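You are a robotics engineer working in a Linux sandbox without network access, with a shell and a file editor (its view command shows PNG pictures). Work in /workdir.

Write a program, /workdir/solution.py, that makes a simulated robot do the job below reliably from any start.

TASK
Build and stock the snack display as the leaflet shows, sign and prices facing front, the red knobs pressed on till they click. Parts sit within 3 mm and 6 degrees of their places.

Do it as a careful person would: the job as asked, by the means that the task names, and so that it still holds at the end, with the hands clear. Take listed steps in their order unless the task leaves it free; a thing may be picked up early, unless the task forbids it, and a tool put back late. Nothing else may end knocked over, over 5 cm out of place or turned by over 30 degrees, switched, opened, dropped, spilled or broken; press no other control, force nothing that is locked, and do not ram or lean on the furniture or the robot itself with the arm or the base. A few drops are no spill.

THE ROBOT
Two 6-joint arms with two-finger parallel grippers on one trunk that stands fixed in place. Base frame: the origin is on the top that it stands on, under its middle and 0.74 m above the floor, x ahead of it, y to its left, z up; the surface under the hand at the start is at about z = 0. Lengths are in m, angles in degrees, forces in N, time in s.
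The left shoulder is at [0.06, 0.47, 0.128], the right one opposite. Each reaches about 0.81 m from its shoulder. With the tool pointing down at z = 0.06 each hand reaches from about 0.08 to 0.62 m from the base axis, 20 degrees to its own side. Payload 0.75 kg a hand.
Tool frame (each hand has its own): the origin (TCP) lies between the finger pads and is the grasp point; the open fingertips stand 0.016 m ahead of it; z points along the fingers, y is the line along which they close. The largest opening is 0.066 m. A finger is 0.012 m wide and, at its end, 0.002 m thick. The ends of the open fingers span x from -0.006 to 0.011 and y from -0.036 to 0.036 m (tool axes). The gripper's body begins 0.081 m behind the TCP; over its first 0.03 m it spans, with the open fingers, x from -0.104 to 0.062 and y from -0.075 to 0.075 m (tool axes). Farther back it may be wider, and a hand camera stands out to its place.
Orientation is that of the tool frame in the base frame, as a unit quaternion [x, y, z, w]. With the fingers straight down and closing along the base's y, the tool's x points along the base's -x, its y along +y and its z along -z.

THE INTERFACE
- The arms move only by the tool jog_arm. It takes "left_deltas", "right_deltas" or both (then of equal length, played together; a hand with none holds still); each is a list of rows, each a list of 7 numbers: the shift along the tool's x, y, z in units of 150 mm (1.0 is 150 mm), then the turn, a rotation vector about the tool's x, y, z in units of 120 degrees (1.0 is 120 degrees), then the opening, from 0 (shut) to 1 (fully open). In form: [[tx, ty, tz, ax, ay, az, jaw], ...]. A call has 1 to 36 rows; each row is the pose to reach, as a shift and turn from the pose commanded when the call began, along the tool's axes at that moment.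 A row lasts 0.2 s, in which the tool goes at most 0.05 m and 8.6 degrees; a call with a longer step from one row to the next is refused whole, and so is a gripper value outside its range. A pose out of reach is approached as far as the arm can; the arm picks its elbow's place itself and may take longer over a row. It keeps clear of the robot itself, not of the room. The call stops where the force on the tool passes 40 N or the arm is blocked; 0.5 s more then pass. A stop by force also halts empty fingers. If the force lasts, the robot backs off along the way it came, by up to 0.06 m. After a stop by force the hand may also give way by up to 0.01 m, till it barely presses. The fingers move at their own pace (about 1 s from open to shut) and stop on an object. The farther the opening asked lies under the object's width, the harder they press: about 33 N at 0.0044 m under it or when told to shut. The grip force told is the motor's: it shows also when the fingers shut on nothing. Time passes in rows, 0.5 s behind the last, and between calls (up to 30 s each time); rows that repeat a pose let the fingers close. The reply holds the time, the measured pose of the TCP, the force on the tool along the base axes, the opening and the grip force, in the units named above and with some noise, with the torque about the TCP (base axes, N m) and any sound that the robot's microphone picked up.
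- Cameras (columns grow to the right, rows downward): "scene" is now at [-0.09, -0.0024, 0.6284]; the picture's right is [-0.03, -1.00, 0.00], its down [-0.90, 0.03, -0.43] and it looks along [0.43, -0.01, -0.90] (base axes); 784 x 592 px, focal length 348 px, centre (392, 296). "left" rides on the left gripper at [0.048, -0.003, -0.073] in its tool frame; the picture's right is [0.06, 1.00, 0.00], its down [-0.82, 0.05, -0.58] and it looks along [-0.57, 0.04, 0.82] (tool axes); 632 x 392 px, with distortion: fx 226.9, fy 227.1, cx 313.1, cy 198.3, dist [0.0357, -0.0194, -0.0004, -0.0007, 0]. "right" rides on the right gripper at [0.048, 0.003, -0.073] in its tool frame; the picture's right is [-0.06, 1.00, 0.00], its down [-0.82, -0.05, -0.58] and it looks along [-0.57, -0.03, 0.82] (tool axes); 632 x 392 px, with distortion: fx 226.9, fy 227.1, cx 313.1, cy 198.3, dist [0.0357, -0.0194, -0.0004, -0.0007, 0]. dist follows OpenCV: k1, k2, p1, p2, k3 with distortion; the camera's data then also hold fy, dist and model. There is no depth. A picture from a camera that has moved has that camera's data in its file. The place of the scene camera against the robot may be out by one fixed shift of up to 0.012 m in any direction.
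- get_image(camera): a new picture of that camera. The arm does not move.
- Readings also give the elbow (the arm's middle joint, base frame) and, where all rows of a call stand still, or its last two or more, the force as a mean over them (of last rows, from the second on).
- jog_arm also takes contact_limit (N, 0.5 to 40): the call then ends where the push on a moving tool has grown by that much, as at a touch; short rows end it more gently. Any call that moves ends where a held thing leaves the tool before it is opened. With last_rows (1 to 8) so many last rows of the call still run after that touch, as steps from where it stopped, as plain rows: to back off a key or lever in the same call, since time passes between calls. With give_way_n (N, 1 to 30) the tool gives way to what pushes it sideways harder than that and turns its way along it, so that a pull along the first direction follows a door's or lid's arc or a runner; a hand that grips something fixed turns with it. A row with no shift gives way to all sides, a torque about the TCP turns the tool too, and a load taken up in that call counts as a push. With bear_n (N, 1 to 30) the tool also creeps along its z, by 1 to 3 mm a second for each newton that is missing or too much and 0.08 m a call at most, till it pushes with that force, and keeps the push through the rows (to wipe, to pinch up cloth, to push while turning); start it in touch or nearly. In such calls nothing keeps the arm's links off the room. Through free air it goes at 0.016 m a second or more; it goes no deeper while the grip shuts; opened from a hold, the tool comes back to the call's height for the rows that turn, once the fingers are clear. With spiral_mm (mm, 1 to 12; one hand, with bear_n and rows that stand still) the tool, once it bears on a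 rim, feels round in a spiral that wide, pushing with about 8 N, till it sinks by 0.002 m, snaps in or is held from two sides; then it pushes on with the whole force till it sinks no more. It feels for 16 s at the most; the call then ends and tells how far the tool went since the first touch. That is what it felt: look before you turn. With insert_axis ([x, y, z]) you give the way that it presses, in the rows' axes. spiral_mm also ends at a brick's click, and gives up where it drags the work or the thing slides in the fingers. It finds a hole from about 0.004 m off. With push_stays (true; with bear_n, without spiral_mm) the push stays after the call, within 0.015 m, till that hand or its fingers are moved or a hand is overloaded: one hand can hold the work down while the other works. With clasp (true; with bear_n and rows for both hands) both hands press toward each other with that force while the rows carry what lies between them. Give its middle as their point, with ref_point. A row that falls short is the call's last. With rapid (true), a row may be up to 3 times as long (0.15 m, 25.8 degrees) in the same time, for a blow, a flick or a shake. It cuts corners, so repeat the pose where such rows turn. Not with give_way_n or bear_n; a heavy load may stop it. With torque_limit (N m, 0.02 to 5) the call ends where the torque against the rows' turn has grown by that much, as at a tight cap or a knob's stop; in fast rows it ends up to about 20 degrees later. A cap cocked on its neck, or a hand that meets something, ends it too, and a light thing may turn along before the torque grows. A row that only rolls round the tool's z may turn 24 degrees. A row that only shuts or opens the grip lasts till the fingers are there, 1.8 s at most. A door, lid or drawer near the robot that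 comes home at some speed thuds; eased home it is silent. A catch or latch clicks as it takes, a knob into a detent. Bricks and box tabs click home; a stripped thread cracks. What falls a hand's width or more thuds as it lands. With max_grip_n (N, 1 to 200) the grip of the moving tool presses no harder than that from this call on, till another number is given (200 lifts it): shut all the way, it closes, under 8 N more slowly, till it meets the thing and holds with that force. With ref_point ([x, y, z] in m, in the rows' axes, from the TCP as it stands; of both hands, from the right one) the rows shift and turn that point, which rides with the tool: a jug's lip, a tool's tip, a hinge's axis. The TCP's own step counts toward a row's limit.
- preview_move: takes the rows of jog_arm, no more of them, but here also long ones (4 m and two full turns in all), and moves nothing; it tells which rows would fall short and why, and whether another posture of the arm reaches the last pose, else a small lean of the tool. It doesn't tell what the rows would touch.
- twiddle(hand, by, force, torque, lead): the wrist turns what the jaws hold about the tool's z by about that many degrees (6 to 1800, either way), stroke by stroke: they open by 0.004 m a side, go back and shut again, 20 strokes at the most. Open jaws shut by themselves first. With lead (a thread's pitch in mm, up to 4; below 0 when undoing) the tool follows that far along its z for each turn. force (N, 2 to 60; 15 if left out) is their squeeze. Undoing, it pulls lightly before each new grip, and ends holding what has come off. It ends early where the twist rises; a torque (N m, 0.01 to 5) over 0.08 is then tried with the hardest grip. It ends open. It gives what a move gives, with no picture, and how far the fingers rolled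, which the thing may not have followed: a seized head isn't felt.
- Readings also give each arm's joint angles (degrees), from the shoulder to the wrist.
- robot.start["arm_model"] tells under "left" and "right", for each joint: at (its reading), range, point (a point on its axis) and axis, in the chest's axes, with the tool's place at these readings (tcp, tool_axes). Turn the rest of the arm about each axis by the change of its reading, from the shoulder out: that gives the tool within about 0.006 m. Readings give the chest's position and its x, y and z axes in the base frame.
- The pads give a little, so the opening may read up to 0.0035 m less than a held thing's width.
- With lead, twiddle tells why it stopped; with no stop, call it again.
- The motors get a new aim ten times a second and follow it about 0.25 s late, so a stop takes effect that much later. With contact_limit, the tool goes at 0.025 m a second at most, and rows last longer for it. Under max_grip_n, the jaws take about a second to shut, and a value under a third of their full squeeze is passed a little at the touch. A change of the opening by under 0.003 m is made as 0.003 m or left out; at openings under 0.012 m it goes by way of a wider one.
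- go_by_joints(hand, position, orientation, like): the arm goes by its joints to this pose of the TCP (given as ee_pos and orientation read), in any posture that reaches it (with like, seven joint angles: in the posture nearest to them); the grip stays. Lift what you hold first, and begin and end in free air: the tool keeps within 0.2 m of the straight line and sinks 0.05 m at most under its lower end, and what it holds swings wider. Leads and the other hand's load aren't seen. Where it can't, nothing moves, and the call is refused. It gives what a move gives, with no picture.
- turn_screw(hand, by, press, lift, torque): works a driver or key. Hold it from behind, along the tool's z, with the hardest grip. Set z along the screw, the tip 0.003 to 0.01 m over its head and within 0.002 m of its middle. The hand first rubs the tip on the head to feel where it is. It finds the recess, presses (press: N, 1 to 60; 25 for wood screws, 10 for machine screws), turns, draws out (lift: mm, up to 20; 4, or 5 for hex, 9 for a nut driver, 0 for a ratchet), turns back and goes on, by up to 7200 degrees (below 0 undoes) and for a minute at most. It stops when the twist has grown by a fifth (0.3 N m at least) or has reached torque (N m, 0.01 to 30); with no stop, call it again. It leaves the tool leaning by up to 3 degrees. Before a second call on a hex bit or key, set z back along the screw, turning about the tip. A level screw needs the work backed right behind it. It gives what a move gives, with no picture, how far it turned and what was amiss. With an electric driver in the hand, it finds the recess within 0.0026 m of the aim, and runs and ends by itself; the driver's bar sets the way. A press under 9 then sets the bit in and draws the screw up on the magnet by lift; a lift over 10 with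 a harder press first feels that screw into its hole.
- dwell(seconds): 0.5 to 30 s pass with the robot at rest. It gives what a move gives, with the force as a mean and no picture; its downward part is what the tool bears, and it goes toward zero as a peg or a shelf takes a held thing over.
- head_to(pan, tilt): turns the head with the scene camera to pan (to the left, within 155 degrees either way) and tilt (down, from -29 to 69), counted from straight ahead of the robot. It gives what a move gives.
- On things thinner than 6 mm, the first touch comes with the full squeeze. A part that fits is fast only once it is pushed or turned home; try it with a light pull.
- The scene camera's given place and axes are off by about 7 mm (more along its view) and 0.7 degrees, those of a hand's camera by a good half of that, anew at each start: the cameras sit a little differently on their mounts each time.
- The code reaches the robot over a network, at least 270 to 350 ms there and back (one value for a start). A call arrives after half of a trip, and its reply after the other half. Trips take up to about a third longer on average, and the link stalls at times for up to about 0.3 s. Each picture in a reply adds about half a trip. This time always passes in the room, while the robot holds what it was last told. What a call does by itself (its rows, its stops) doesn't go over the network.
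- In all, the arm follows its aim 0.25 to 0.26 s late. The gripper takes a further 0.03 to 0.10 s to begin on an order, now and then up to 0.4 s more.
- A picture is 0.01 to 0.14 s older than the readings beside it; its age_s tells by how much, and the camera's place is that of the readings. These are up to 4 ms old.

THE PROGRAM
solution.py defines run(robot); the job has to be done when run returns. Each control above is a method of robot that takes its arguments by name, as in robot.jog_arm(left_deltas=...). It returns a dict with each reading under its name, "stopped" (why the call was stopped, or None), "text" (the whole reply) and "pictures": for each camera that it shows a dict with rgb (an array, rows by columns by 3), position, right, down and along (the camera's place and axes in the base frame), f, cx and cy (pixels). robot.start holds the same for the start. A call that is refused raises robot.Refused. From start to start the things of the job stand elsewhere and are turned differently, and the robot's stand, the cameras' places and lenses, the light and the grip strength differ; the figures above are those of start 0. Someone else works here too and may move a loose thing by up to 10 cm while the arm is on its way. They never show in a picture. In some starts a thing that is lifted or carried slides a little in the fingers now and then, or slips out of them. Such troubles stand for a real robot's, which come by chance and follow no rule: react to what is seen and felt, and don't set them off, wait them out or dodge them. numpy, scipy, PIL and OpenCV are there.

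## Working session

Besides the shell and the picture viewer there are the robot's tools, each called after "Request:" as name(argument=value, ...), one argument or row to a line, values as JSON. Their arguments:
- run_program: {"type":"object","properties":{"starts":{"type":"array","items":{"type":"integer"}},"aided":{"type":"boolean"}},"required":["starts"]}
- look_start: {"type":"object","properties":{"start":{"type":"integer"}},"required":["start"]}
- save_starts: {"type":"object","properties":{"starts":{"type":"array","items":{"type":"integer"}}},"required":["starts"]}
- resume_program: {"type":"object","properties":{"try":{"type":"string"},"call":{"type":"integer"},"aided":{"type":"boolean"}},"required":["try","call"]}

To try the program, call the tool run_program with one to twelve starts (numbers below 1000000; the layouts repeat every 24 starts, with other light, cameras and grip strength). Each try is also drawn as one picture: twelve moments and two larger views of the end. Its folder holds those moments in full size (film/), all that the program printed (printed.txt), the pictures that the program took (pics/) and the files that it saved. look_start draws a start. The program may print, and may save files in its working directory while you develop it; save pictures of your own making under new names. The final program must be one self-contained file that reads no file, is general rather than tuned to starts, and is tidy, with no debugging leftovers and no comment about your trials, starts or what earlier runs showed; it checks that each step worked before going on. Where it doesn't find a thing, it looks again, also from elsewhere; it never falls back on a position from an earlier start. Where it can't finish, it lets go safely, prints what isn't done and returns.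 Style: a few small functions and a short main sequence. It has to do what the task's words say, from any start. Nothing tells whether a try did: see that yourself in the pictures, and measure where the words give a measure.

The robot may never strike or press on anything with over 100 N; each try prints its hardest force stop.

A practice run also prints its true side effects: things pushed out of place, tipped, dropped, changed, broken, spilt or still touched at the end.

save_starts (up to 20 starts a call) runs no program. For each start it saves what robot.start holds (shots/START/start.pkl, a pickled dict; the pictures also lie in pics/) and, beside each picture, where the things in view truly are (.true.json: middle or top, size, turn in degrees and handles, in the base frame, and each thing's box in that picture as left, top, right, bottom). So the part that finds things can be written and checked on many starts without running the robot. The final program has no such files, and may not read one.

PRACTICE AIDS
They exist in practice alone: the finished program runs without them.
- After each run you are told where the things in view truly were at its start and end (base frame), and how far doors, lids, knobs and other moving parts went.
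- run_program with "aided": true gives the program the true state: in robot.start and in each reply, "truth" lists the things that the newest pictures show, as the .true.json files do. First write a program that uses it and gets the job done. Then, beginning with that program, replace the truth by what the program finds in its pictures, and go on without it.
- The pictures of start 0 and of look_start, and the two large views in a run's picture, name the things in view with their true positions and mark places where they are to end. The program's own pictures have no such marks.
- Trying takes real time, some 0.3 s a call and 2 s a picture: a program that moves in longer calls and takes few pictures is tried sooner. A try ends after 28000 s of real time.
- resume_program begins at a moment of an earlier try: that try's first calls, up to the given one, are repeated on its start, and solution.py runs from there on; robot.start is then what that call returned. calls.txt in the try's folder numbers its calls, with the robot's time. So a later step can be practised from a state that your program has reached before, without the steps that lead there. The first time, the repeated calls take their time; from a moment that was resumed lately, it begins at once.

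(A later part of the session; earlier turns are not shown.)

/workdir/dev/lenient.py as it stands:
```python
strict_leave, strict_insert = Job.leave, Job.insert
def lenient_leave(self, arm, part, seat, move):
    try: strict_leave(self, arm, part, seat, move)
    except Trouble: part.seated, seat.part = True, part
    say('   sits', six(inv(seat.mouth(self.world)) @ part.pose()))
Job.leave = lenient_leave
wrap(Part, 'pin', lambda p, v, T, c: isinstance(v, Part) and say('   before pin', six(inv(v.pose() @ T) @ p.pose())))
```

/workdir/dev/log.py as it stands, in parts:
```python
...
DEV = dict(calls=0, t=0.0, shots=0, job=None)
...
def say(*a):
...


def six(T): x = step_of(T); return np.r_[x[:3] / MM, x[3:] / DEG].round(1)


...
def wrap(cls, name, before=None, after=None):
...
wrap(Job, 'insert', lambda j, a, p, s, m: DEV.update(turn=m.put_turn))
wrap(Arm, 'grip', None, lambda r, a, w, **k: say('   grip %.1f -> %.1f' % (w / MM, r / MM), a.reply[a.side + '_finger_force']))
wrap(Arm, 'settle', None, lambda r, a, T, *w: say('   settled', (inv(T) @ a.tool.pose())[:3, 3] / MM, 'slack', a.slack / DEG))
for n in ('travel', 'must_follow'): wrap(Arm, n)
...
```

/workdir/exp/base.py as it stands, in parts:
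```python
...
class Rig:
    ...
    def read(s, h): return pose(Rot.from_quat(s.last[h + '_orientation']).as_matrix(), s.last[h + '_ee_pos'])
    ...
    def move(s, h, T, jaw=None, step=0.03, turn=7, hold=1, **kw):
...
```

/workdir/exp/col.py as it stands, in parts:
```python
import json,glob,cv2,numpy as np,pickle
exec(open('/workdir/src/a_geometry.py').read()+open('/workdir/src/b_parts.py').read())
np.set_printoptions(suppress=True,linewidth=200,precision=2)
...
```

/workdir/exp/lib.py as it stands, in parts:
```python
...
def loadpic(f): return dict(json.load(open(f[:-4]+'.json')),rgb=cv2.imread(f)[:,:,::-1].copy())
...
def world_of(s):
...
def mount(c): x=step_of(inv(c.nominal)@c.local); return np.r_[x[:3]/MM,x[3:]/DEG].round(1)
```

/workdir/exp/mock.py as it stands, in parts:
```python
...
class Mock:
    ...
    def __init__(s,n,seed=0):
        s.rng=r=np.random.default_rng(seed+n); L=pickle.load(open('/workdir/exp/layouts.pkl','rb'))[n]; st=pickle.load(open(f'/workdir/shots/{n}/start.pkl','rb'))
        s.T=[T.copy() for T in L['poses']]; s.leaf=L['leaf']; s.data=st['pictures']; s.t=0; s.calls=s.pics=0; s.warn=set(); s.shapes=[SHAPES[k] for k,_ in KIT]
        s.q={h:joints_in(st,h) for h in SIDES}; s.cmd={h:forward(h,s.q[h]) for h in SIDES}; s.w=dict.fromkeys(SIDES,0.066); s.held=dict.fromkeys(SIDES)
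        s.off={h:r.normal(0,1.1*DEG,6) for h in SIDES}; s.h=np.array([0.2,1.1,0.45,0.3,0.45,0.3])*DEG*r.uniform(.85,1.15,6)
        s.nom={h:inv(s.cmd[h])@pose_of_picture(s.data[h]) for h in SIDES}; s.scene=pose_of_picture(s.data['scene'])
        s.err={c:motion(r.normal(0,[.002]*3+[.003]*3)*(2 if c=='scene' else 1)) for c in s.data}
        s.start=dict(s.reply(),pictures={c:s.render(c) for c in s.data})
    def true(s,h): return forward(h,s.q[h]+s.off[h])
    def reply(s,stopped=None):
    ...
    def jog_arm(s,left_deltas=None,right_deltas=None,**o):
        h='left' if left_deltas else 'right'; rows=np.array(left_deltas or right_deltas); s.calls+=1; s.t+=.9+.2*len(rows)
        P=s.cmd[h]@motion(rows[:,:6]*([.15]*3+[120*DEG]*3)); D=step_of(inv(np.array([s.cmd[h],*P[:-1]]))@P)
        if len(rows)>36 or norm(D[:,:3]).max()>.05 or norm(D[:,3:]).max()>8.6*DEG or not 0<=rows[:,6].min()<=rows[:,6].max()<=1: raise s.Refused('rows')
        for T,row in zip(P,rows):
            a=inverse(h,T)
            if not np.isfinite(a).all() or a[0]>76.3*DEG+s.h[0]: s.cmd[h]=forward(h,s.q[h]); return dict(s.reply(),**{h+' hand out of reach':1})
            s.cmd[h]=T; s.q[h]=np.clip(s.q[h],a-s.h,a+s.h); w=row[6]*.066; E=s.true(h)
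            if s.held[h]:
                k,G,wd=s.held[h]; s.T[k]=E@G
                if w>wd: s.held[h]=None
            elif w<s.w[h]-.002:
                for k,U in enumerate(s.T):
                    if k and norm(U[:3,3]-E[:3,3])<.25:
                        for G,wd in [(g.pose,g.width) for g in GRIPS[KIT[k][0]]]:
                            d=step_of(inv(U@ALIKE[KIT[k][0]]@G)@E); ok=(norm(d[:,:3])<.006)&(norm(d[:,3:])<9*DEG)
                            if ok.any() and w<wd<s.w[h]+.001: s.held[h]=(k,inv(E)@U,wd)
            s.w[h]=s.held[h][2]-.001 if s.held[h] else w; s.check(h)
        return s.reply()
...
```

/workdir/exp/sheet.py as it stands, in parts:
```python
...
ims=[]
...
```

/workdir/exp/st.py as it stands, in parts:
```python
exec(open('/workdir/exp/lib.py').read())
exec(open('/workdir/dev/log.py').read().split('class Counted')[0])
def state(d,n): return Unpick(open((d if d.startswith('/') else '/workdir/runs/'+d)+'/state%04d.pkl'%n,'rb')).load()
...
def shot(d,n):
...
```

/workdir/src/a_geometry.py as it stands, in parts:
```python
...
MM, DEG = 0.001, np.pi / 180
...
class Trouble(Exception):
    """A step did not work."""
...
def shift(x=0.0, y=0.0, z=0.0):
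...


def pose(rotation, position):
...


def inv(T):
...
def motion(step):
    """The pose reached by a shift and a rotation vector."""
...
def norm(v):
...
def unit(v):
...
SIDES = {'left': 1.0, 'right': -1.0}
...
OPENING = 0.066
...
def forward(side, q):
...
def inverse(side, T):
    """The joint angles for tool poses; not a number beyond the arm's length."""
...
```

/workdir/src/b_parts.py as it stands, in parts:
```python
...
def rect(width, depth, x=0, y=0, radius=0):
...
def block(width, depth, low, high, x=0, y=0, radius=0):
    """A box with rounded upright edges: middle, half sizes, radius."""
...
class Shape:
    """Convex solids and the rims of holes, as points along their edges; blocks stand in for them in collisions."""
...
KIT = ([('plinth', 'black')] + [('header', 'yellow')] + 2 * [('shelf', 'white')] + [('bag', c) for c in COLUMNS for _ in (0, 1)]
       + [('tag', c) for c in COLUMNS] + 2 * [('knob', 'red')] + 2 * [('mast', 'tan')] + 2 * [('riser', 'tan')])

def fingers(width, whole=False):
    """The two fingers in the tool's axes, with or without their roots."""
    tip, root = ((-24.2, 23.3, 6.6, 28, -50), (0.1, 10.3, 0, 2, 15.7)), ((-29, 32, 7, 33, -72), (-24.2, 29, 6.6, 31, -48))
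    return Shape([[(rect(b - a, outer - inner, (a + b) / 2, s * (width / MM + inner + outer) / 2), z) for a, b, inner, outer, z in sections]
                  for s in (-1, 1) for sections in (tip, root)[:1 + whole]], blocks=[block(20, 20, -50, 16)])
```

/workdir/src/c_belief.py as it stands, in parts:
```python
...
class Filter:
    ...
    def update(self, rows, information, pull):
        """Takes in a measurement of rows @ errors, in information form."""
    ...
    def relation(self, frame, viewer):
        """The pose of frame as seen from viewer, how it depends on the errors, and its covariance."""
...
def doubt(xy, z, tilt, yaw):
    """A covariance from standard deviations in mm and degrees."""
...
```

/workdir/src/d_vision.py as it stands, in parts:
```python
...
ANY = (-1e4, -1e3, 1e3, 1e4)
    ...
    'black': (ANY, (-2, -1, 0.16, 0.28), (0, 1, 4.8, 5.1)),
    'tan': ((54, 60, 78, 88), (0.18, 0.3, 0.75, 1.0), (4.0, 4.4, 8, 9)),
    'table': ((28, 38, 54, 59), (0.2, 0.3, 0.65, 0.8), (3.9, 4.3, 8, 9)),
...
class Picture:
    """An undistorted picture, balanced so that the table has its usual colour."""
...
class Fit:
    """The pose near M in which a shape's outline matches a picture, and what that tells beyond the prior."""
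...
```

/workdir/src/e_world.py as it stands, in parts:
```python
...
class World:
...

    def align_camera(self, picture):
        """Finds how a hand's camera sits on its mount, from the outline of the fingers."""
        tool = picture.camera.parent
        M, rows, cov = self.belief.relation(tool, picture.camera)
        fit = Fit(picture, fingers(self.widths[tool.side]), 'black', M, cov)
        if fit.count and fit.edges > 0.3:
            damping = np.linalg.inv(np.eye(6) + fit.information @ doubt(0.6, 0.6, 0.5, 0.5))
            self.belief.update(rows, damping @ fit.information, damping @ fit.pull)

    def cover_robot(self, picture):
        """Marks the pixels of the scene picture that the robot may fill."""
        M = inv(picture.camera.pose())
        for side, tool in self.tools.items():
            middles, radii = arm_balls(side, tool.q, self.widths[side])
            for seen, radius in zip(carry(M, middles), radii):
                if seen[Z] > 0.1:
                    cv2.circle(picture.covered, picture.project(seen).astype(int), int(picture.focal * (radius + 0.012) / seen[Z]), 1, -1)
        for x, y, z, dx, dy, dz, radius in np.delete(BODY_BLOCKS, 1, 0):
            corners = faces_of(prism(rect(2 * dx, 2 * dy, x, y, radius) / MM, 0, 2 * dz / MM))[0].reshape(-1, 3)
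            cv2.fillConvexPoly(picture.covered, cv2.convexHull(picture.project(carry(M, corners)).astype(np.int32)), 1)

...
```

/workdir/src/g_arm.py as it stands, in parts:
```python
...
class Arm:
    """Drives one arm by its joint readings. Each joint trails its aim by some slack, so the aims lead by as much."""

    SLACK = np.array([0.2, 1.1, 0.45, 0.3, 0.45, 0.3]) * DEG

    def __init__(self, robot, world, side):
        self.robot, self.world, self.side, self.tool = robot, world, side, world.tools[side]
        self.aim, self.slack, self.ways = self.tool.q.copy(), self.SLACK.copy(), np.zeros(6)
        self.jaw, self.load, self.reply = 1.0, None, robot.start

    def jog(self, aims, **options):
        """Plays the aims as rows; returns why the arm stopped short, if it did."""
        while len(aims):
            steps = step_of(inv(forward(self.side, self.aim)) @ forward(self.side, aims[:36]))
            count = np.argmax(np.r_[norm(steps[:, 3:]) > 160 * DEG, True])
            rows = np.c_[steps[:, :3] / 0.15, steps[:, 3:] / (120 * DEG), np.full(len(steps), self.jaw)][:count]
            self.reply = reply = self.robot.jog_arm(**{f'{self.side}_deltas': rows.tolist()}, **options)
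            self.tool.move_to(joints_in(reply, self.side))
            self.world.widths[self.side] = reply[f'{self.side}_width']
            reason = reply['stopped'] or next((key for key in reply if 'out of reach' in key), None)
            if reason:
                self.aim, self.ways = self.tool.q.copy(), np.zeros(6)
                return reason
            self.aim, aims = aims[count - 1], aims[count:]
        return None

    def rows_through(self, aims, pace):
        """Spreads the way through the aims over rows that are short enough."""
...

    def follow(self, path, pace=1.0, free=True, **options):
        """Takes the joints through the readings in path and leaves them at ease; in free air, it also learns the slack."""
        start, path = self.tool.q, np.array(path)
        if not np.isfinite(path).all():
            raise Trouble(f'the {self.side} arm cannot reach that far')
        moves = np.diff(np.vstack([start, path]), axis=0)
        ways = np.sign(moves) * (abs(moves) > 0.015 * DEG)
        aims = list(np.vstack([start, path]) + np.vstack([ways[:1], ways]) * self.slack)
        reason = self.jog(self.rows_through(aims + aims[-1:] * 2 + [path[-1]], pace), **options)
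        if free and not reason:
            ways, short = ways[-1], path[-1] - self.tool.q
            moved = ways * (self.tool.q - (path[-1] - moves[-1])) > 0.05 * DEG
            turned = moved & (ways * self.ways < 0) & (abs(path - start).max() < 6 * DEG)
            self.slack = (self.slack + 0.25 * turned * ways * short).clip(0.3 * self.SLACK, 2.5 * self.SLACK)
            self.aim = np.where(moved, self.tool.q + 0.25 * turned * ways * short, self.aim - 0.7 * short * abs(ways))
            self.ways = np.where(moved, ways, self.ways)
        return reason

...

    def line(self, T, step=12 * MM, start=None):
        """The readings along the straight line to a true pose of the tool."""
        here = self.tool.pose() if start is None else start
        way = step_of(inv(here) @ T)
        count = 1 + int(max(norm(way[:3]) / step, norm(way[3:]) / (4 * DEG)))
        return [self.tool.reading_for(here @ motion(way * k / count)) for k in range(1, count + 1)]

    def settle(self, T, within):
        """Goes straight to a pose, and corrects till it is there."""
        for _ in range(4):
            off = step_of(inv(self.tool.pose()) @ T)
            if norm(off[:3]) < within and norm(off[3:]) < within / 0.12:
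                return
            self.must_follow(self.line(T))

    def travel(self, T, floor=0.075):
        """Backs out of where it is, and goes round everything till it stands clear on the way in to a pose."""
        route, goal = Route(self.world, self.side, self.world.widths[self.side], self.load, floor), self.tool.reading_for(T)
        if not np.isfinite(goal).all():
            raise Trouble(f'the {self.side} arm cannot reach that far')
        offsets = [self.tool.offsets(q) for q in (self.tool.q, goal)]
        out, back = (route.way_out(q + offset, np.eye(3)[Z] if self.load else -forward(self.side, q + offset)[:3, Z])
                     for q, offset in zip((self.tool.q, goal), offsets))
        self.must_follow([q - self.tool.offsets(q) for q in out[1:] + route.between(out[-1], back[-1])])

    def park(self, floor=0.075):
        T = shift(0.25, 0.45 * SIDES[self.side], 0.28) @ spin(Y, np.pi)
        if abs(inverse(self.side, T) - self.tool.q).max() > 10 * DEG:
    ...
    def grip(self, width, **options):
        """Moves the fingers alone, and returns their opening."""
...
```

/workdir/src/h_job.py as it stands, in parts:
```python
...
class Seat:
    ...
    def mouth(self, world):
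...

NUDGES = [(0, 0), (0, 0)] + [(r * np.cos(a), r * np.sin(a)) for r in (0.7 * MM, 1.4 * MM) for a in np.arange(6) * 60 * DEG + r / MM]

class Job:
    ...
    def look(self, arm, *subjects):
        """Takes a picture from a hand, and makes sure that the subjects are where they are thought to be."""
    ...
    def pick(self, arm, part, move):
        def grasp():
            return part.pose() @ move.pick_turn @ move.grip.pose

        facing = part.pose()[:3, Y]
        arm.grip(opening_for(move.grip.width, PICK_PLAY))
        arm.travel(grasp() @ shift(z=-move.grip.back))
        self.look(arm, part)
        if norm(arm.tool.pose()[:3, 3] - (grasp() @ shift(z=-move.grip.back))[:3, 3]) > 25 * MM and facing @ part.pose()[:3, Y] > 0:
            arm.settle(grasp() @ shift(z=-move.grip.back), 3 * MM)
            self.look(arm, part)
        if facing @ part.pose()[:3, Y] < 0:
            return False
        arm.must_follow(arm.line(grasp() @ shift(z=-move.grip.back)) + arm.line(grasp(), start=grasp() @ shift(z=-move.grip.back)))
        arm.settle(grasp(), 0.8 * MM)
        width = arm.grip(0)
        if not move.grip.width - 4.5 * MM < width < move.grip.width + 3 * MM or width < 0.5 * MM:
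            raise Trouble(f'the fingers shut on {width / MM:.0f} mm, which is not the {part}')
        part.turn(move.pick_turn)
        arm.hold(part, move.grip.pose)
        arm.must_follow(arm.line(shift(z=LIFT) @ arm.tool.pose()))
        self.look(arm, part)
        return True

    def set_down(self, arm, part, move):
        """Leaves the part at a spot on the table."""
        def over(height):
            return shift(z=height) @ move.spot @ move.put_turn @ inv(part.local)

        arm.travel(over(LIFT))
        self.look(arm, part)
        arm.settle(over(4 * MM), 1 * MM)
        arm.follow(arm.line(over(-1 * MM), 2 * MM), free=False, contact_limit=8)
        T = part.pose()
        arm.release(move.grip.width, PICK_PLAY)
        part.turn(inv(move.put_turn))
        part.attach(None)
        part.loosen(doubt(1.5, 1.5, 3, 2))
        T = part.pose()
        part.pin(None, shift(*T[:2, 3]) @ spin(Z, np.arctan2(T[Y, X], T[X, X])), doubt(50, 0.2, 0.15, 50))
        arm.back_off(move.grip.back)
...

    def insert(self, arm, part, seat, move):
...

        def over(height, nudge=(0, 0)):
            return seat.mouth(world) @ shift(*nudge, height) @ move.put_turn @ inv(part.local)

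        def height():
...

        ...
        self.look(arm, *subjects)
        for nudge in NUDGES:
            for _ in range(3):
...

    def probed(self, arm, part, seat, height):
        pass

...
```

View /workdir/v/a.jpg

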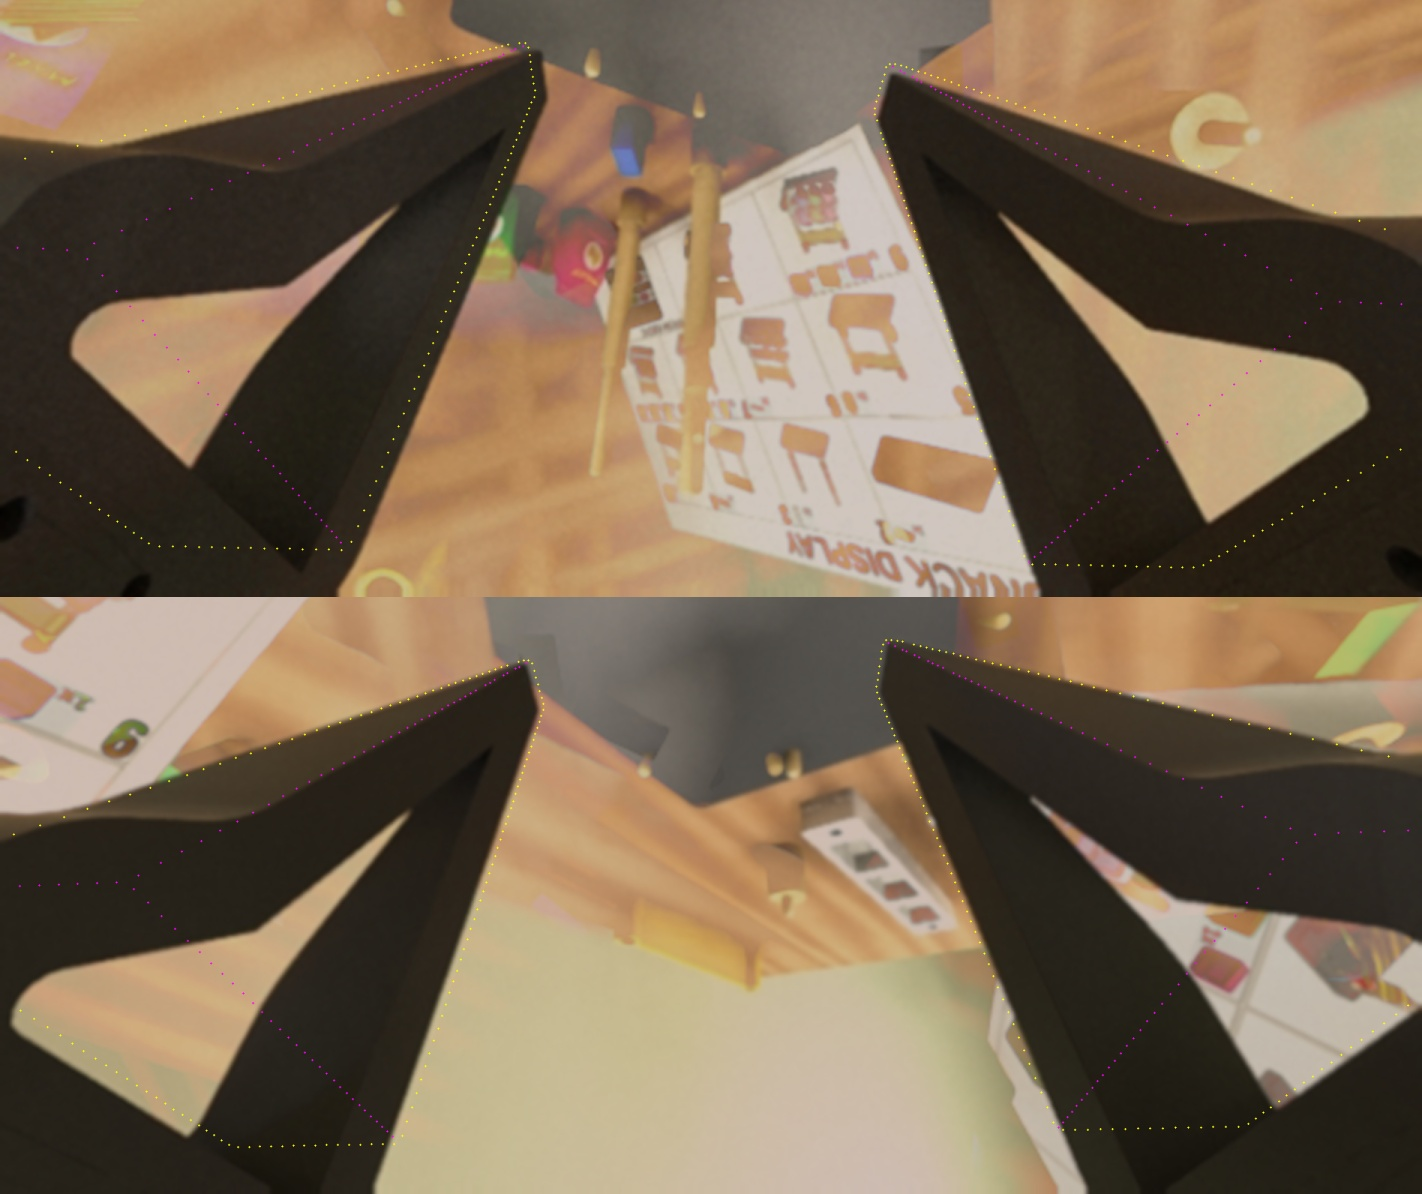

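```bash
cd /workdir && python - <<'E'
s=open('/workdir/src/b_parts.py').read()
s=s[:s.index('def fingers')]+'''def fingers(width, whole=False):
    """The two fingers in the tool's axes, with or without their roots; only the edges that stand out against the room are kept."""
    tip, root = ((-24.2, 23.3, 6.6, 28, -50), (0.1, 10.3, 0, 2, 15.7)), ((-29, 32, 7, 33, -72), (-24.2, 29, 6.6, 31, -48))
    shape = Shape([[(rect(b - a, outer - inner, (a + b) / 2, s * (width / MM + inner + outer) / 2), z) for a, b, inner, outer, z in sections]
                   for s in (-1, 1) for sections in (tip, root)[:1 + whole]], blocks=[block(20, 20, -50, 16)])
    shape.sharp[:] = False
    shape.normals[shape.points[:, Z] < np.where(shape.points[:, X] < 0, -48, -20) * MM] = 0
    return shape
'''
open('/workdir/src/b_parts.py','w').write(s)
s=open('/workdir/src/d_vision.py').read()
s=s.replace("""    'tan': (""","""    'dark': (ANY, ANY, (0, 1, 4.3, 4.7)),
    'tan': (""")
open('/workdir/src/d_vision.py','w').write(s)
s=open('/workdir/src/e_world.py').read()
a=s.index('    def align_camera'); b=s.index('    def cover_robot')
s=s[:a]+'''    def align_camera(self, side, shots):
        """Finds how a hand's camera sits on its mount: the open fingers are all that stays dark in several pictures."""
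        picture = Picture(dict(shots[0], rgb=np.max([shot['rgb'] for shot in shots], 0)), self.cameras[side])
        M, rows, cov = self.belief.relation(self.tools[side], picture.camera)
        fit = self.finger_fit = Fit(picture, fingers(OPENING), 'dark', M, cov + doubt(1.5, 1.5, 0.2, 0.2))
        if fit.count and fit.edges > 0.6:
            damping = np.linalg.inv(np.eye(6) + fit.information @ doubt(0.5, 0.5, 0.5, 0.5))
            self.belief.update(rows, damping @ fit.information, damping @ fit.pull)

'''+s[b:]
open('/workdir/src/e_world.py','w').write(s)
E
python - <<'E'
exec(open('/workdir/exp/st.py').read())
def raw(run,h): return [loadpic(f) for f in sorted(glob.glob(f'/workdir/runs/{run}/pics/*_{h}.png'))]
for run,s,h,n in (('011_start0',0,'left',4),('011_start0',0,'right',4),('011_start9',9,'left',4),('011_start9',9,'right',4),('005_start9',9,'left',5),('006_start5',5,'left',5),('006_start2',2,'right',5)):
    D=raw(run,h)[:n]; o=[]
    for sel in (D,D[:2],D[2:],D[:1]):
        w,st=world_of(s); w.align_camera(h,sel); o+=['e%.2f'%w.finger_fit.edges,mount(w.cameras[h])]
    print(run,h,*o)
X_=[]
for s in range(24):
    w,st=world_of(s)
    for h in SIDES:
        w.align_camera(h,[st['pictures'][h]]); c=w.cameras[h]; X_.append(np.r_[w.finger_fit.edges,(c.local[:3,3]-c.nominal[:3,3])/MM,mount(c)[3:]])
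X_=np.array(X_); print(np.sort(X_[:,0])); g=X_[:,0]>.6; print(X_[g].mean(0),X_[g].std(0)); print(np.sqrt(np.diag(w.belief.cov[c.slots,c.slots]))*[1e3,1e3,1e3,57,57,57])
E
```

```text
011_start0 left e0.97 [-1.3 -0.1 -2.4  0.5 -0.  -0.2] e0.95 [-1.3 -0.1 -2.4  0.5 -0.  -0.2] e0.98 [-1.3 -0.1 -2.5  0.5 -0.  -0.2] e0.94 [-1.4 -0.1 -2.4  0.5 -0.  -0.2]
011_start0 right e0.97 [-0.2 -0.4  0.9  0.2 -0.1 -0. ] e0.96 [-0.2 -0.4  0.8  0.2 -0.1 -0. ] e0.97 [-0.2 -0.4  0.8  0.2 -0.1 -0. ] e0.92 [-0.2 -0.4  0.9  0.2 -0.1 -0. ]
011_start9 left e0.96 [3.9 1.1 2.4 0.2 0.2 0.1] e0.96 [3.9 1.1 2.4 0.2 0.2 0.1] e0.98 [3.9 1.1 2.4 0.2 0.2 0.1] e0.96 [3.9 1.1 2.4 0.2 0.2 0.1]
011_start9 right e0.97 [ 0.4 -0.6  2.6  0.2 -0.1 -0. ] e0.97 [ 0.4 -0.6  2.6  0.2 -0.1 -0. ] e0.95 [ 0.4 -0.5  2.5  0.2 -0.1 -0. ] e0.94 [ 0.4 -0.6  2.5  0.2 -0.1 -0. ]
005_start9 left e0.97 [3.9 1.1 2.4 0.2 0.2 0.1] e0.96 [3.9 1.1 2.4 0.2 0.2 0.1] e0.97 [3.9 1.1 2.4 0.3 0.2 0.1] e0.96 [3.9 1.1 2.4 0.2 0.2 0.1]
006_start5 left e0.96 [ 5.7 -0.4  0.3  0.3  0.4 -0.1] e0.95 [ 5.7 -0.5  0.3  0.2  0.4 -0.1] e0.97 [ 5.7 -0.4  0.2  0.3  0.4 -0.1] e0.93 [ 5.7 -0.5  0.3  0.3  0.4 -0.1]
006_start2 right e0.96 [ 0.8  0.   6.6  0.1 -0.  -0.1] e0.94 [ 0.8  0.1  6.6  0.1 -0.  -0.1] e0.96 [ 0.8  0.   6.6  0.1 -0.  -0.1] e0.89 [ 0.9  0.   6.6  0.1 -0.1 -0.1]
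[0.83 0.87 0.89 0.9  0.9  0.9  0.91 0.91 0.92 0.92 0.93 0.93 0.93 0.93 0.93 0.93 0.93 0.93 0.94 0.94 0.94 0.94 0.94 0.94 0.94 0.94 0.94 0.94 0.94 0.94 0.95 0.95 0.95 0.95 0.95 0.95 0.95 0.95 0.96
 0.96 0.96 0.96 0.96 0.97 0.97 0.97 0.97 0.98]
[ 0.94 -0.09  0.23  0.46  0.2   0.03  0.01] [0.03 2.7  2.49 3.61 0.1  0.14 0.12]
[0.69 0.7  0.6  0.31 0.31 0.31]
```

```bash
cd /workdir && python - <<'E'
s=open('/workdir/src/e_world.py').read()
a=s.index('    def align_camera'); b=s.index('    def cover_robot')
s=s[:a]+'''    def align_camera(self, picture):
        """Finds how a hand's camera sits on its mount, from the outline of the fingers."""
        tool = picture.camera.parent
        M, rows, cov = self.belief.relation(tool, picture.camera)
        fit = Fit(picture, fingers(self.widths[tool.side]), 'dark', M, cov + doubt(1.5, 1.5, 0.2, 0.2))
        if fit.count and fit.edges > 0.7:
            damping = np.linalg.inv(np.eye(6) + fit.information @ doubt(0.5, 0.5, 0.5, 0.5))
            self.belief.update(rows, damping @ fit.information, damping @ fit.pull)

'''+s[b:]
open('/workdir/src/e_world.py','w').write(s)

s=open('/workdir/src/g_arm.py').read()
s=s.replace("SLACK = np.array([0.2, 1.1, 0.45, 0.3, 0.45, 0.3]) * DEG","SLACK = np.array([0.15, 0.9, 0.5, 0.3, 0.33, 0.15]) * DEG")
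s=s.replace("""        self.aim, self.slack, self.ways = self.tool.q.copy(), self.SLACK.copy(), np.zeros(6)
        self.jaw, self.load, self.reply = 1.0, None, robot.start""","""        self.aim, self.jaw, self.load, self.reply = self.tool.q.copy(), 1.0, None, robot.start""")
s=s.replace("self.aim, self.ways = self.tool.q.copy(), np.zeros(6)","self.aim = self.tool.q.copy()")
a=s.index('    def follow'); b=s.index('    def line')
s=s[:a]+'''    def follow(self, path, pace=1.0, ease=True, free=True, **options):
        """Takes the joints through the readings in path, and leaves them at ease or ready to go on the same way."""
        path = np.vstack([self.tool.q, *path])
        if not np.isfinite(path).all():
            raise Trouble(f'the {self.side} arm cannot reach that far')
        ways = (np.diff(path, axis=0) / (0.08 * DEG)).clip(-1, 1)
        aims = list(path + np.vstack([ways[:1], ways]) * self.SLACK)
        reason = self.jog(self.rows_through(aims + [aims[-1], path[-1]] * ease, pace), **options)
        if free and not reason:
            self.aim = self.aim + 0.7 * abs(ways[-1]) * (self.tool.q - path[-1])
        return reason

    def must_follow(self, path, pace=1.0, ease=True):
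        reason = self.follow(path, pace, ease)
        if reason:
            raise Trouble(f'the {self.side} arm was {reason}')

'''+s[b:]
a=s.index('    def settle'); b=s.index('    def travel')
s=s[:a]+'''    def approach(self, T, way, within, ease=True):
        """Comes in to a pose along a way, and does so anew while it misses sideways; every move scatters a little."""
        for tries in range(4):
            start = shift(*-way * (1 if tries == 0 else 8 * MM / norm(way))) @ T
            self.must_follow(self.line(start) + self.line(T, start=start), ease=ease)
            miss = self.miss = self.tool.pose()[:3, 3] - T[:3, 3]
            if norm(np.cross(miss, unit(way))) < within * (1 + 0.2 * tries) and abs(miss @ unit(way)) < 2 * MM:
                return

    def press(self, force, spiral=0.0, rows=2):
        """Bears straight down, feeling round for a hole if a spiral is given."""
        options = dict(spiral_mm=spiral / MM) if spiral else {}
        axis = -forward(self.side, self.aim)[:3, :3].T @ forward(self.side, self.tool.q)[:3, :3] @ self.tool.pose()[Z, :3]
        start, aim = self.tool.q, self.aim
        self.jog(np.array([aim] * rows), bear_n=force, insert_axis=axis.tolist(), **options)
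        self.aim = aim + self.tool.q - start

'''+s[b:]
open('/workdir/src/g_arm.py','w').write(s)

s=open('/workdir/src/h_job.py').read()
s=s.replace("""            arm.settle(grasp() @ shift(z=-move.grip.back), 3 * MM)
""","""            arm.must_follow(arm.line(grasp() @ shift(z=-move.grip.back)))
""")
s=s.replace("""        arm.must_follow(arm.line(grasp() @ shift(z=-move.grip.back)) + arm.line(grasp(), start=grasp() @ shift(z=-move.grip.back)))
        arm.settle(grasp(), 0.8 * MM)
""","""        arm.approach(grasp(), grasp()[:3, Z] * move.grip.back, 1.8 * MM)
""")
s=s.replace("""        arm.settle(over(4 * MM), 1 * MM)
        arm.follow(arm.line(over(-1 * MM), 2 * MM), free=False, contact_limit=8)
""","""        arm.approach(over(3 * MM), DOWN * 15 * MM, 4 * MM, ease=False)
        arm.press(3, rows=4)
""")
a=s.index("        for nudge in NUDGES:"); b=s.index("    def probed")
s=s[:a]+'''        for _ in range(4):
            arm.must_follow(arm.line(over(9 * MM)))
            self.look(arm, *subjects)
            arm.approach(over(2.5 * MM), DOWN * 7 * MM, 1.0 * MM, ease=False)
            self.probed(arm, part, seat, 'hover')
            arm.press(8, 3 * MM)
            self.probed(arm, part, seat, 'spiral')
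            if seat.kind == 'knob':
                arm.press(25, rows=10)
                self.probed(arm, part, seat, 'pressed')
            self.look(arm, *subjects)
            self.probed(arm, part, seat, 'seen')
            if height() < -0.5 * seat.depth:
                return
            arm.follow(arm.line(shift(z=9 * MM - height()) @ arm.tool.pose(), 5 * MM))
        raise Trouble(f'the {part} does not go in')

'''+s[b:]
s=s.replace("NUDGES = [(0, 0), (0, 0)] + [(r * np.cos(a), r * np.sin(a)) for r in (0.7 * MM, 1.4 * MM) for a in np.arange(6) * 60 * DEG + r / MM]","DOWN = -np.eye(3)[Z]")
s=s.replace("""        def over(height, nudge=(0, 0)):
            return seat.mouth(world) @ shift(*nudge, height) @""","""        def over(height):
            return seat.mouth(world) @ shift(z=height) @""")
open('/workdir/src/h_job.py','w').write(s)
s=open('/workdir/dev/log.py').read()
s=s.replace("""wrap(Arm, 'settle', None, lambda r, a, T, *w: say('   settled', (inv(T) @ a.tool.pose())[:3, 3] / MM, 'slack', a.slack / DEG))""","""wrap(Arm, 'approach', lambda *a, **k: DEV.update(c0=DEV['calls']), lambda r, a, T, *w, **k: say('   approached', six(inv(T) @ a.tool.pose()), 'in', DEV['calls'] - DEV['c0']))
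wrap(Arm, 'back_off', lambda a, d: DEV.update(goal=a.tool.pose() @ shift(z=-d)), lambda r, a, d: say('   backed off', (a.tool.pose() - DEV['goal'])[:3, 3] / MM))
wrap(Arm, 'grip', lambda a, *_, **k: DEV.update(T0=a.tool.pose()))""")
s=s.replace("""a.reply[a.side + '_finger_force']))""","""a.reply[a.side + '_finger_force'], 'tool moved', ((a.tool.pose() - DEV['T0'])[:3, 3] / MM).round(1)))""")
open('/workdir/dev/log.py','w').write(s)
s=open('/workdir/exp/mock.py').read()
s=s.replace("""        for T,row in zip(P,rows):
""","""        if 'bear_n' in o:
            k=s.held[h][0]; kind=KIT[k][0]; U=s.T[k]; r=(inv(s.T[0])@U)[:3,3]/MM
            z=0 if abs(r[0])>130 or abs(r[1])>102 else dict(mast=6,header=149,knob=204,riser=20,shelf=20 if r[1]<0 else 60,bag=28 if r[1]<0 else 68,tag=8)[kind]
            s.q[h]=inverse(h,shift(z=z*MM-U[2,3])@forward(h,s.q[h])); s.cmd[h]=forward(h,s.q[h]); s.T[k]=s.true(h)@s.held[h][1]; return s.reply()
        if abs(rows[:,:6]).max()>1e-9: P=P@motion(s.rng.normal(0,[.0005]*3+[.003]*3))
        for T,row in zip(P,rows):
""").replace("np.array([0.2,1.1,0.45,0.3,0.45,0.3])*DEG*","np.array([0.15,.9,0.5,0.3,0.33,0.15])*DEG*")
open('/workdir/exp/mock.py','w').write(s)
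E
./build.sh dev/log.py dev/lenient.py; export OMP_NUM_THREADS=1; time timeout 45 python exp/mock.py 0; cut -c1-170 /tmp/mock/log.txt | sed -n '/===/,$p' | grep -v vote| head -30; grep -c . /tmp/mock/log.txt; grep TROUBLE /tmp/mock/log.txt
```

```text
1638 solution.py
  22   55.6 ===== left mast
  22   55.6 pick mast [ 423. -232.  104.] right w18@0,130 lean50 cost0.1
  23   57.4    grip 32.0 -> 32.0 0 tool moved [ 0. -0.  0.]
  26   65.2    look mast:ok(e0.82 p1.00 s0 n189 d0.9/0.1)
  27   68.2    approached [-0.8  0.5  0.1 -0.5  0.2 -0.1] in 1
  28   69.5    grip 0.0 -> 17.0 0 tool moved [0. 0. 0.]
  30   71.6    look mast:ok(e0.64 p0.85 s1 n189 d1.2/0.4)
  30   71.6    in hand [ 0.2 -1.1  0.7 -0.4 -0.3  0. ]
  30   71.6 insert
  33   81.9    look plinth:ok(e0.93 p1.00 s0 n62 d0.2/0.0) mast:ok(e0.67 p0.85 s0 n189 d0.1/0.0)
  35   84.7    look plinth:ok(e0.91 p1.00 s0 n50 d0.2/0.0) mast:ok(e0.67 p0.85 s0 n189 d0.1/0.0)
  39   91.2    approached [-0.9  2.9 -1.  -0.2 -0.2  0.4] in 4
  39   91.2    probed [ 1.6  2.5  2.5 -0.2 -0.1 -0.4] F [0, 0, 0] hover
  40   92.5    probed [  1.8   2.2 -14.1  -0.2  -0.2  -0.3] F [0, 0, 0] spiral
  41   92.5    look plinth:ok(e0.95 p1.00 s0 n69 d0.2/0.0) mast:ok(e0.67 p0.84 s0 n177 d0.2/0.1)
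  41   92.5    probed [  2.2   2.2 -13.9  -0.2  -0.3  -0.3] F [0, 0, 0] seen
  41   92.5 leave; in hand [ 0.2 -1.1  0.6 -0.4 -0.3  0. ]
  42   94.3    grip 23.0 -> 23.0 0 tool moved [ 0. -0. -0.]
  43   96.6    backed off [ 3.09 -0.36 13.46]
  44   96.6    look plinth:ok(e0.94 p1.00 s0 n106 d0.2/0.1) mast:ok(e0.81 p1.00 s0 n197 d0.2/0.1)
  44   96.6 TROUBLE in leave : the mast sits 2.8 mm and 0.4 degrees off
  44   96.6    sits [  1.8   2.2 -14.2  -0.2  -0.2  -0.3]
  44   96.6 ===== right mast
  44   96.6 pick mast [ 425. -349.  104.] right w18@0,130 lean50 cost0.1
  45   98.4    grip 32.0 -> 32.0 0 tool moved [ 0.   0.  -0.1]
  48  107.6    look mast:ok(e0.77 p1.00 s0 n186 d0.7/0.0)
  49  110.6    approached [-1.4  0.1  1.3 -0.2 -0.   0.2] in 1
  50  111.9    grip 0.0 -> 17.0 0 tool moved [0. 0. 0.]
  52  114.0    look mast:ok(e0.57 p0.84 s0 n188 d0.3/0.2)
  52  114.0    in hand [ 0.  -0.2  1.8 -0.1 -0.1  0. ]
144
  44   96.6 TROUBLE in leave : the mast sits 2.8 mm and 0.4 degrees off
real	0m45.015s
user	0m43.692s
sys	0m1.359s
```

Request:
run_program(
  starts=[0,9],
)

```text
start 0: the program ran to its end; ended at 128 s after 42 calls; force stops 0; side effects: display mast0 is still touched; picture: runs/014_start0/film.png
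truly, at the start (base frame, m): display plinth middle [0.348, -0.066, 0.018], turned -87.0 degrees; riser middle [0.176, 0.012, 0.027], turned -144.0 degrees; bag shelf middle [0.004, 0.265, 0.012], turned 115.0 degrees; pink mini bag middle [0.245, -0.288, 0.04], turned 56.0 degrees; green mini bag middle [0.335, -0.423, 0.04], turned -132.0 degrees; blue mini bag middle [0.097, -0.302, 0.04], turned 164.0 degrees; sign mast middle [0.423, -0.231, 0.104], turned -82.0 degrees; riser middle [0.082, -0.051, 0.027], turned 103.0 degrees; bag shelf middle [0.311, 0.36, 0.012], turned -77.0 degrees; pink mini bag middle [0.415, -0.43, 0.04], turned -34.0 degrees; green mini bag middle [0.154, -0.201, 0.04], turned 37.0 degrees; blue mini bag middle [0.259, -0.453, 0.04], turned 123.0 degrees; sign mast middle [0.425, -0.349, 0.104], turned -67.0 degrees; header sign middle [0.5, 0.264, 0.028], turned 81.0 degrees; pink price tag middle [0.382, -0.518, 0.016], turned 153.0 degrees; green price tag middle [0.266, -0.365, 0.016], turned 44.0 degrees
truly, at the end (base frame, m): display plinth middle [0.348, -0.066, 0.018], turned -87.0 degrees; riser middle [0.176, 0.012, 0.027], turned -144.0 degrees; bag shelf middle [0.004, 0.265, 0.012], turned 115.0 degrees; pink mini bag middle [0.245, -0.288, 0.04], turned 56.0 degrees; green mini bag middle [0.335, -0.423, 0.04], turned -132.0 degrees; blue mini bag middle [0.097, -0.302, 0.04], turned 164.0 degrees; sign mast middle [0.421, 0.036, 0.126], turned 48.0 degrees; riser middle [0.082, -0.051, 0.027], turned 103.0 degrees; bag shelf middle [0.311, 0.36, 0.012], turned -77.0 degrees; pink mini bag middle [0.415, -0.43, 0.04], turned -34.0 degrees; green mini bag middle [0.154, -0.201, 0.04], turned 37.0 degrees; blue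 mini bag middle [0.259, -0.453, 0.04], turned 123.0 degrees; sign mast middle [0.425, -0.349, 0.104], turned -67.0 degrees; header sign middle [0.5, 0.264, 0.028], turned 81.0 degrees; pink price tag middle [0.382, -0.518, 0.016], turned 153.0 degrees; green price tag middle [0.266, -0.365, 0.016], turned 44.0 degrees
 in insert
    self.look(arm, *subjects)
    ~~~~~~~~~^^^^^^^^^^^^^^^^
  File "solution.py", line 1567, in g
    try: r = f(*a, **k)
             ~^^^^^^^^^
  File "solution.py", line 1349, in look
    raise Trouble(f'the {part} is not where it was')
<run_path>.Trouble: the mast is not where it was

start 9: the program ran to its end; ended at 133 s after 41 calls; force stops 0; side effects: display mast0 is still touched; picture: runs/014_start9/film.png
truly, at the start (base frame, m): display plinth middle [0.359, 0.072, 0.018], turned -91.0 degrees; riser middle [0.164, 0.288, 0.027], turned -64.0 degrees; bag shelf middle [0.318, 0.401, 0.012], turned -86.0 degrees; pink mini bag middle [0.322, -0.352, 0.04], turned -80.0 degrees; green mini bag middle [0.096, 0.022, 0.04], turned -82.0 degrees; blue mini bag middle [0.238, -0.257, 0.04], turned -76.0 degrees; sign mast middle [0.43, -0.103, 0.104], turned -95.0 degrees; riser middle [0.464, 0.318, 0.027], turned 145.0 degrees; bag shelf middle [0.402, 0.378, 0.012], turned -90.0 degrees; pink mini bag middle [0.355, -0.442, 0.04], turned -10.0 degrees; green mini bag middle [0.126, -0.105, 0.04], turned -55.0 degrees; blue mini bag middle [0.44, -0.394, 0.04], turned 117.0 degrees; sign mast middle [0.415, -0.216, 0.104], turned -66.0 degrees; header sign middle [0.612, 0.399, 0.028], turned 91.0 degrees; pink price tag middle [0.269, -0.115, 0.016], turned -48.0 degrees; green price tag middle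 [0.169, 0.224, 0.016], turned 73.0 degrees
truly, at the end (base frame, m): display plinth middle [0.359, 0.072, 0.018], turned -91.0 degrees; riser middle [0.164, 0.288, 0.027], turned -64.0 degrees; bag shelf middle [0.318, 0.401, 0.012], turned -86.0 degrees; pink mini bag middle [0.322, -0.352, 0.04], turned -80.0 degrees; green mini bag middle [0.096, 0.022, 0.04], turned -82.0 degrees; blue mini bag middle [0.238, -0.257, 0.04], turned -76.0 degrees; sign mast middle [0.439, 0.168, 0.126], turned 14.0 degrees; riser middle [0.464, 0.318, 0.027], turned 145.0 degrees; bag shelf middle [0.402, 0.378, 0.012], turned -90.0 degrees; pink mini bag middle [0.355, -0.442, 0.04], turned -10.0 degrees; green mini bag middle [0.126, -0.105, 0.04], turned -55.0 degrees; blue mini bag middle [0.44, -0.394, 0.04], turned 117.0 degrees; sign mast middle [0.415, -0.216, 0.104], turned -66.0 degrees; header sign middle [0.612, 0.399, 0.028], turned 91.0 degrees; pink price tag middle [0.269, -0.115, 0.016], turned -48.0 degrees; green price tag middle [0.169, 0.224, 0.016], turned 73.0 degrees
 in insert
    self.look(arm, *subjects)
    ~~~~~~~~~^^^^^^^^^^^^^^^^
  File "solution.py", line 1567, in g
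    try: r = f(*a, **k)
             ~^^^^^^^^^
  File "solution.py", line 1349, in look
    raise Trouble(f'the {part} is not where it was')
<run_path>.Trouble: the mast is not where it was
```

```bash
cd /workdir && for s in 0 9; do grep -v vote runs/014_start$s/log.txt | cut -c1-300 | sed -n '/pick mast/,/Traceback/p'; done; python exp/sheet.py 014_start0 38 42; cp v/a.jpg v/b.jpg; ls runs/014_start9/o*
```

```text
  23   68.8 pick mast [ 422. -240.  104.] right w18@0,130 lean50 cost0.1
  24   72.5    grip 32.0 -> 31.9 0.2 tool moved [1.2 0.9 0.5]
  26   75.8    look mast:ok(e0.73 p0.70 s8 n185 d3.1/0.2)
  28   81.5    approached [ 2.   0.  -0.6  0.1 -0.1  0.2] in 2
  29   83.2    grip 0.0 -> 15.2 33.2 tool moved [ 0.  -0.1  0. ]
  31   85.2    look mast:ok(e0.79 p0.26 s1 n178 d1.3/0.4)
  31   85.2    in hand [ 1.3 -0.9 -2.4 -0.4 -0.   0. ]
  31   85.2 insert
  34   97.1    look plinth:ok(e0.86 p1.00 s0 n62 d0.4/0.0) mast:ok(e0.80 p0.28 s7 n177 d1.0/0.6)
  36  101.0    look plinth:ok(e0.93 p0.99 s1 n58 d0.3/0.2) mast:ok(e0.83 p0.27 s1 n175 d0.3/0.2)
  40  108.7    approached [ 1.3 -1.3 -0.2  0.3  0.2 -0.1] in 4
  40  108.7    probed [-1.2 -1.6  3.6 -0.1  0.2  0.3] F [1.1, 0.9, 0.2] hover
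  41  127.0    reply {'the right tool went since the first touch': [0.0013, 0.001, -0.0034]}
  41  127.0    probed [-8.3  1.3 -5.2  0.2  2.1 -1. ] F [1.5, 1.3, 10.3] spiral
  42  127.0    look plinth:ok(e0.91 p1.00 s0 n55 d0.1/0.1) mast:NO(e0.34 p0.25 s15 n156 d0.5/0.7)
  42  127.0 TROUBLE in look : the mast is not where it was
  42  127.0 Traceback (most recent call last):
  24   79.1 pick mast [ 424. -106.  104.] left w18@0,130 lean60 cost0.2
  25   80.8    grip 32.0 -> 32.0 0.0 tool moved [0.1 0.6 1.1]
  27   85.3    look mast:ok(e0.69 p0.97 s4 n202 d3.5/0.2)
  29   90.8    approached [-0.5 -0.3  0.1 -0.2 -0.2 -0.3] in 2
  30   92.4    grip 0.0 -> 14.7 32.6 tool moved [-0.5 -0.4  0.6]
  32   94.5    look mast:ok(e0.75 p0.86 s3 n197 d2.1/1.0)
  32   94.5    in hand [-0.3 -1.6 -0.6 -0.6  0.5  0. ]
  32   94.5 insert
  35  106.9    look plinth:ok(e0.72 p0.95 s1 n36 d1.2/0.1) mast:ok(e0.80 p0.09 s4 n196 d0.5/0.4)
  37  110.5    look plinth:ok(e0.62 p1.00 s0 n31 d0.1/0.0) mast:ok(e0.80 p0.11 s1 n195 d0.2/0.1)
  39  114.5    approached [-0.3 -0.6 -0.5  0.2 -0.3  0.2] in 2
  39  114.5    probed [-0.9 -1.5  2.6 -0.3  0.2  0.1] F [-0.9, -1.0, 1.5] hover
  40  132.4    reply {'the left tool went since the first touch': [0.0012, 0.0004, -0.0012]}
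  40  132.4    probed [-0.8  4.8 -2.6  1.   0.2 -0.3] F [-1.7, 4.4, 7.7] spiral
  41  132.4    look plinth:ok(e0.49 p1.00 s0 n34 d0.3/0.0) mast:NO(e0.55 p0.12 s3 n173 d0.6/0.3)
  41  132.4 TROUBLE in look : the mast is not where it was
  41  132.4 Traceback (most recent call last):
runs/014_start9/o0006.jpg
runs/014_start9/o0008.jpg
runs/014_start9/o0010.jpg
runs/014_start9/o0013.jpg
runs/014_start9/o0016.jpg
runs/014_start9/o0018.jpg
runs/014_start9/o0022.jpg
runs/014_start9/o0027.jpg
runs/014_start9/o0032.jpg
runs/014_start9/o0035.jpg
runs/014_start9/o0037.jpg
runs/014_start9/o0041.jpg[ WARN:0@0.014] global loadsave.cpp:275 findDecoder imread_('/workdir/runs/014_start0/o0038.jpg'): can't open/read file: check file path/integrity
Traceback (most recent call last):
  File "/workdir/exp/sheet.py", line 8, in <module>
    im=cv2.resize(im,(w,int(w*392/632) if k>1 else int(w*im.shape[0]/im.shape[1])),interpolation=cv2.INTER_AREA); cv2.putText(im,n,(5,20),0,.7,(255,255,255),2); ims.append(im)
cv2.error: OpenCV(4.12.0) /io/opencv/modules/imgproc/src/resize.cpp:4208: error: (-215:Assertion failed) !ssize.empty() in function 'resize'
```

View /workdir/runs/014_start0/o0042.jpg

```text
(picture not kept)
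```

```bash
cd /workdir && grep -E "^(press|hold 3)" runs/008_start12/printed.txt | sed 's/None.*//' | sed 's/lead \[[^]]*\]//' | cut -c1-150 | head -24
```

```text
hold 3 t 24.4 err mm [  6.5   8.7 -12. ] z 0.078  F [-0.2, -0.7, -2.6] [-0.23, 0.23, -3.14] 
hold 3 t 26.1 err mm [7.7 4.5 2.8] z 0.0628  F [-0.3, -1.1, 2.0] [0.26, -0.92, 2.2] 
press 0.020 t 28.6 err mm [7.6 3.2 4. ] z 0.024  F [1.1, -0.3, 2.1] [0.49, -1.01, 1.91] 
press 0.010 t 30.7 err mm [7.1 2.5 5.2] z 0.0152  F [0.4, 0.4, 15.7] [0.22, 0.8, 13.78] 
press 0.000 t 32.2 err mm [ 7.9  3.  15.3] z 0.0153  F [-0.3, 0.0, 1.3] [-3.72, 10.26, 35.34] stopped in row 3 (left hand): the force on the tool pass
hold 3 t 69.1 err mm [  3.8   6.5 -11.4] z 0.0786  F [0.7, -0.5, -1.9] [0.14, -0.44, -3.64] 
hold 3 t 70.8 err mm [ 9.   7.2 -1.7] z 0.0583  F [0.4, 0.0, 3.1] [0.66, 0.27, 2.19] 
press 0.020 t 73.3 err mm [ 8.3  4.  -2.5] z 0.0175  F [0.1, 0.4, 1.7] [0.1, 0.36, 2.44] 
press 0.010 t 75.3 err mm [8.5 3.9 6.3] z 0.0163  F [0.3, 0.0, 5.2] [-9.8, -0.27, 33.6] stopped in row 3 (left hand): the force on the tool passed its
hold 3 t 111.2 err mm [ 1.5  7.  21.5] z 0.1115  F [0.0, 0.1, -3.2] [-0.39, -0.45, -3.19] 
hold 3 t 113.0 err mm [ 7.5  7.3 46.7] z 0.1067  F [1.0, -0.4, 2.2] [1.27, -0.52, 2.27] 
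press 0.020 t 115.6 err mm [ 8.   8.  46.8] z 0.0668  F [0.8, -0.3, 1.9] [1.07, 0.3, 2.01] 
press 0.010 t 117.5 err mm [ 9.3  8.3 46.5] z 0.0565  F [0.6, 0.7, 1.9] [1.16, 0.38, 1.8] 
press 0.000 t 119.7 err mm [ 8.4  7.8 45.4] z 0.0454  F [1.6, -0.2, 2.6] [1.44, -0.15, 1.8] 
press -0.010 t 121.8 err mm [ 9.6  7.6 45.2] z 0.0352  F [0.4, 0.5, 1.6] [1.02, -0.12, 2.56] 
press -0.020 t 123.7 err mm [ 9.4  7.6 45.6] z 0.0256  F [1.0, -0.2, 2.2] [1.02, -0.1, 2.22] 
press -0.030 t 125.7 err mm [10.8  7.4 54.6] z 0.0246  F [-10.8, 0.4, 15.3] [-9.66, -0.08, 14.23] 
```

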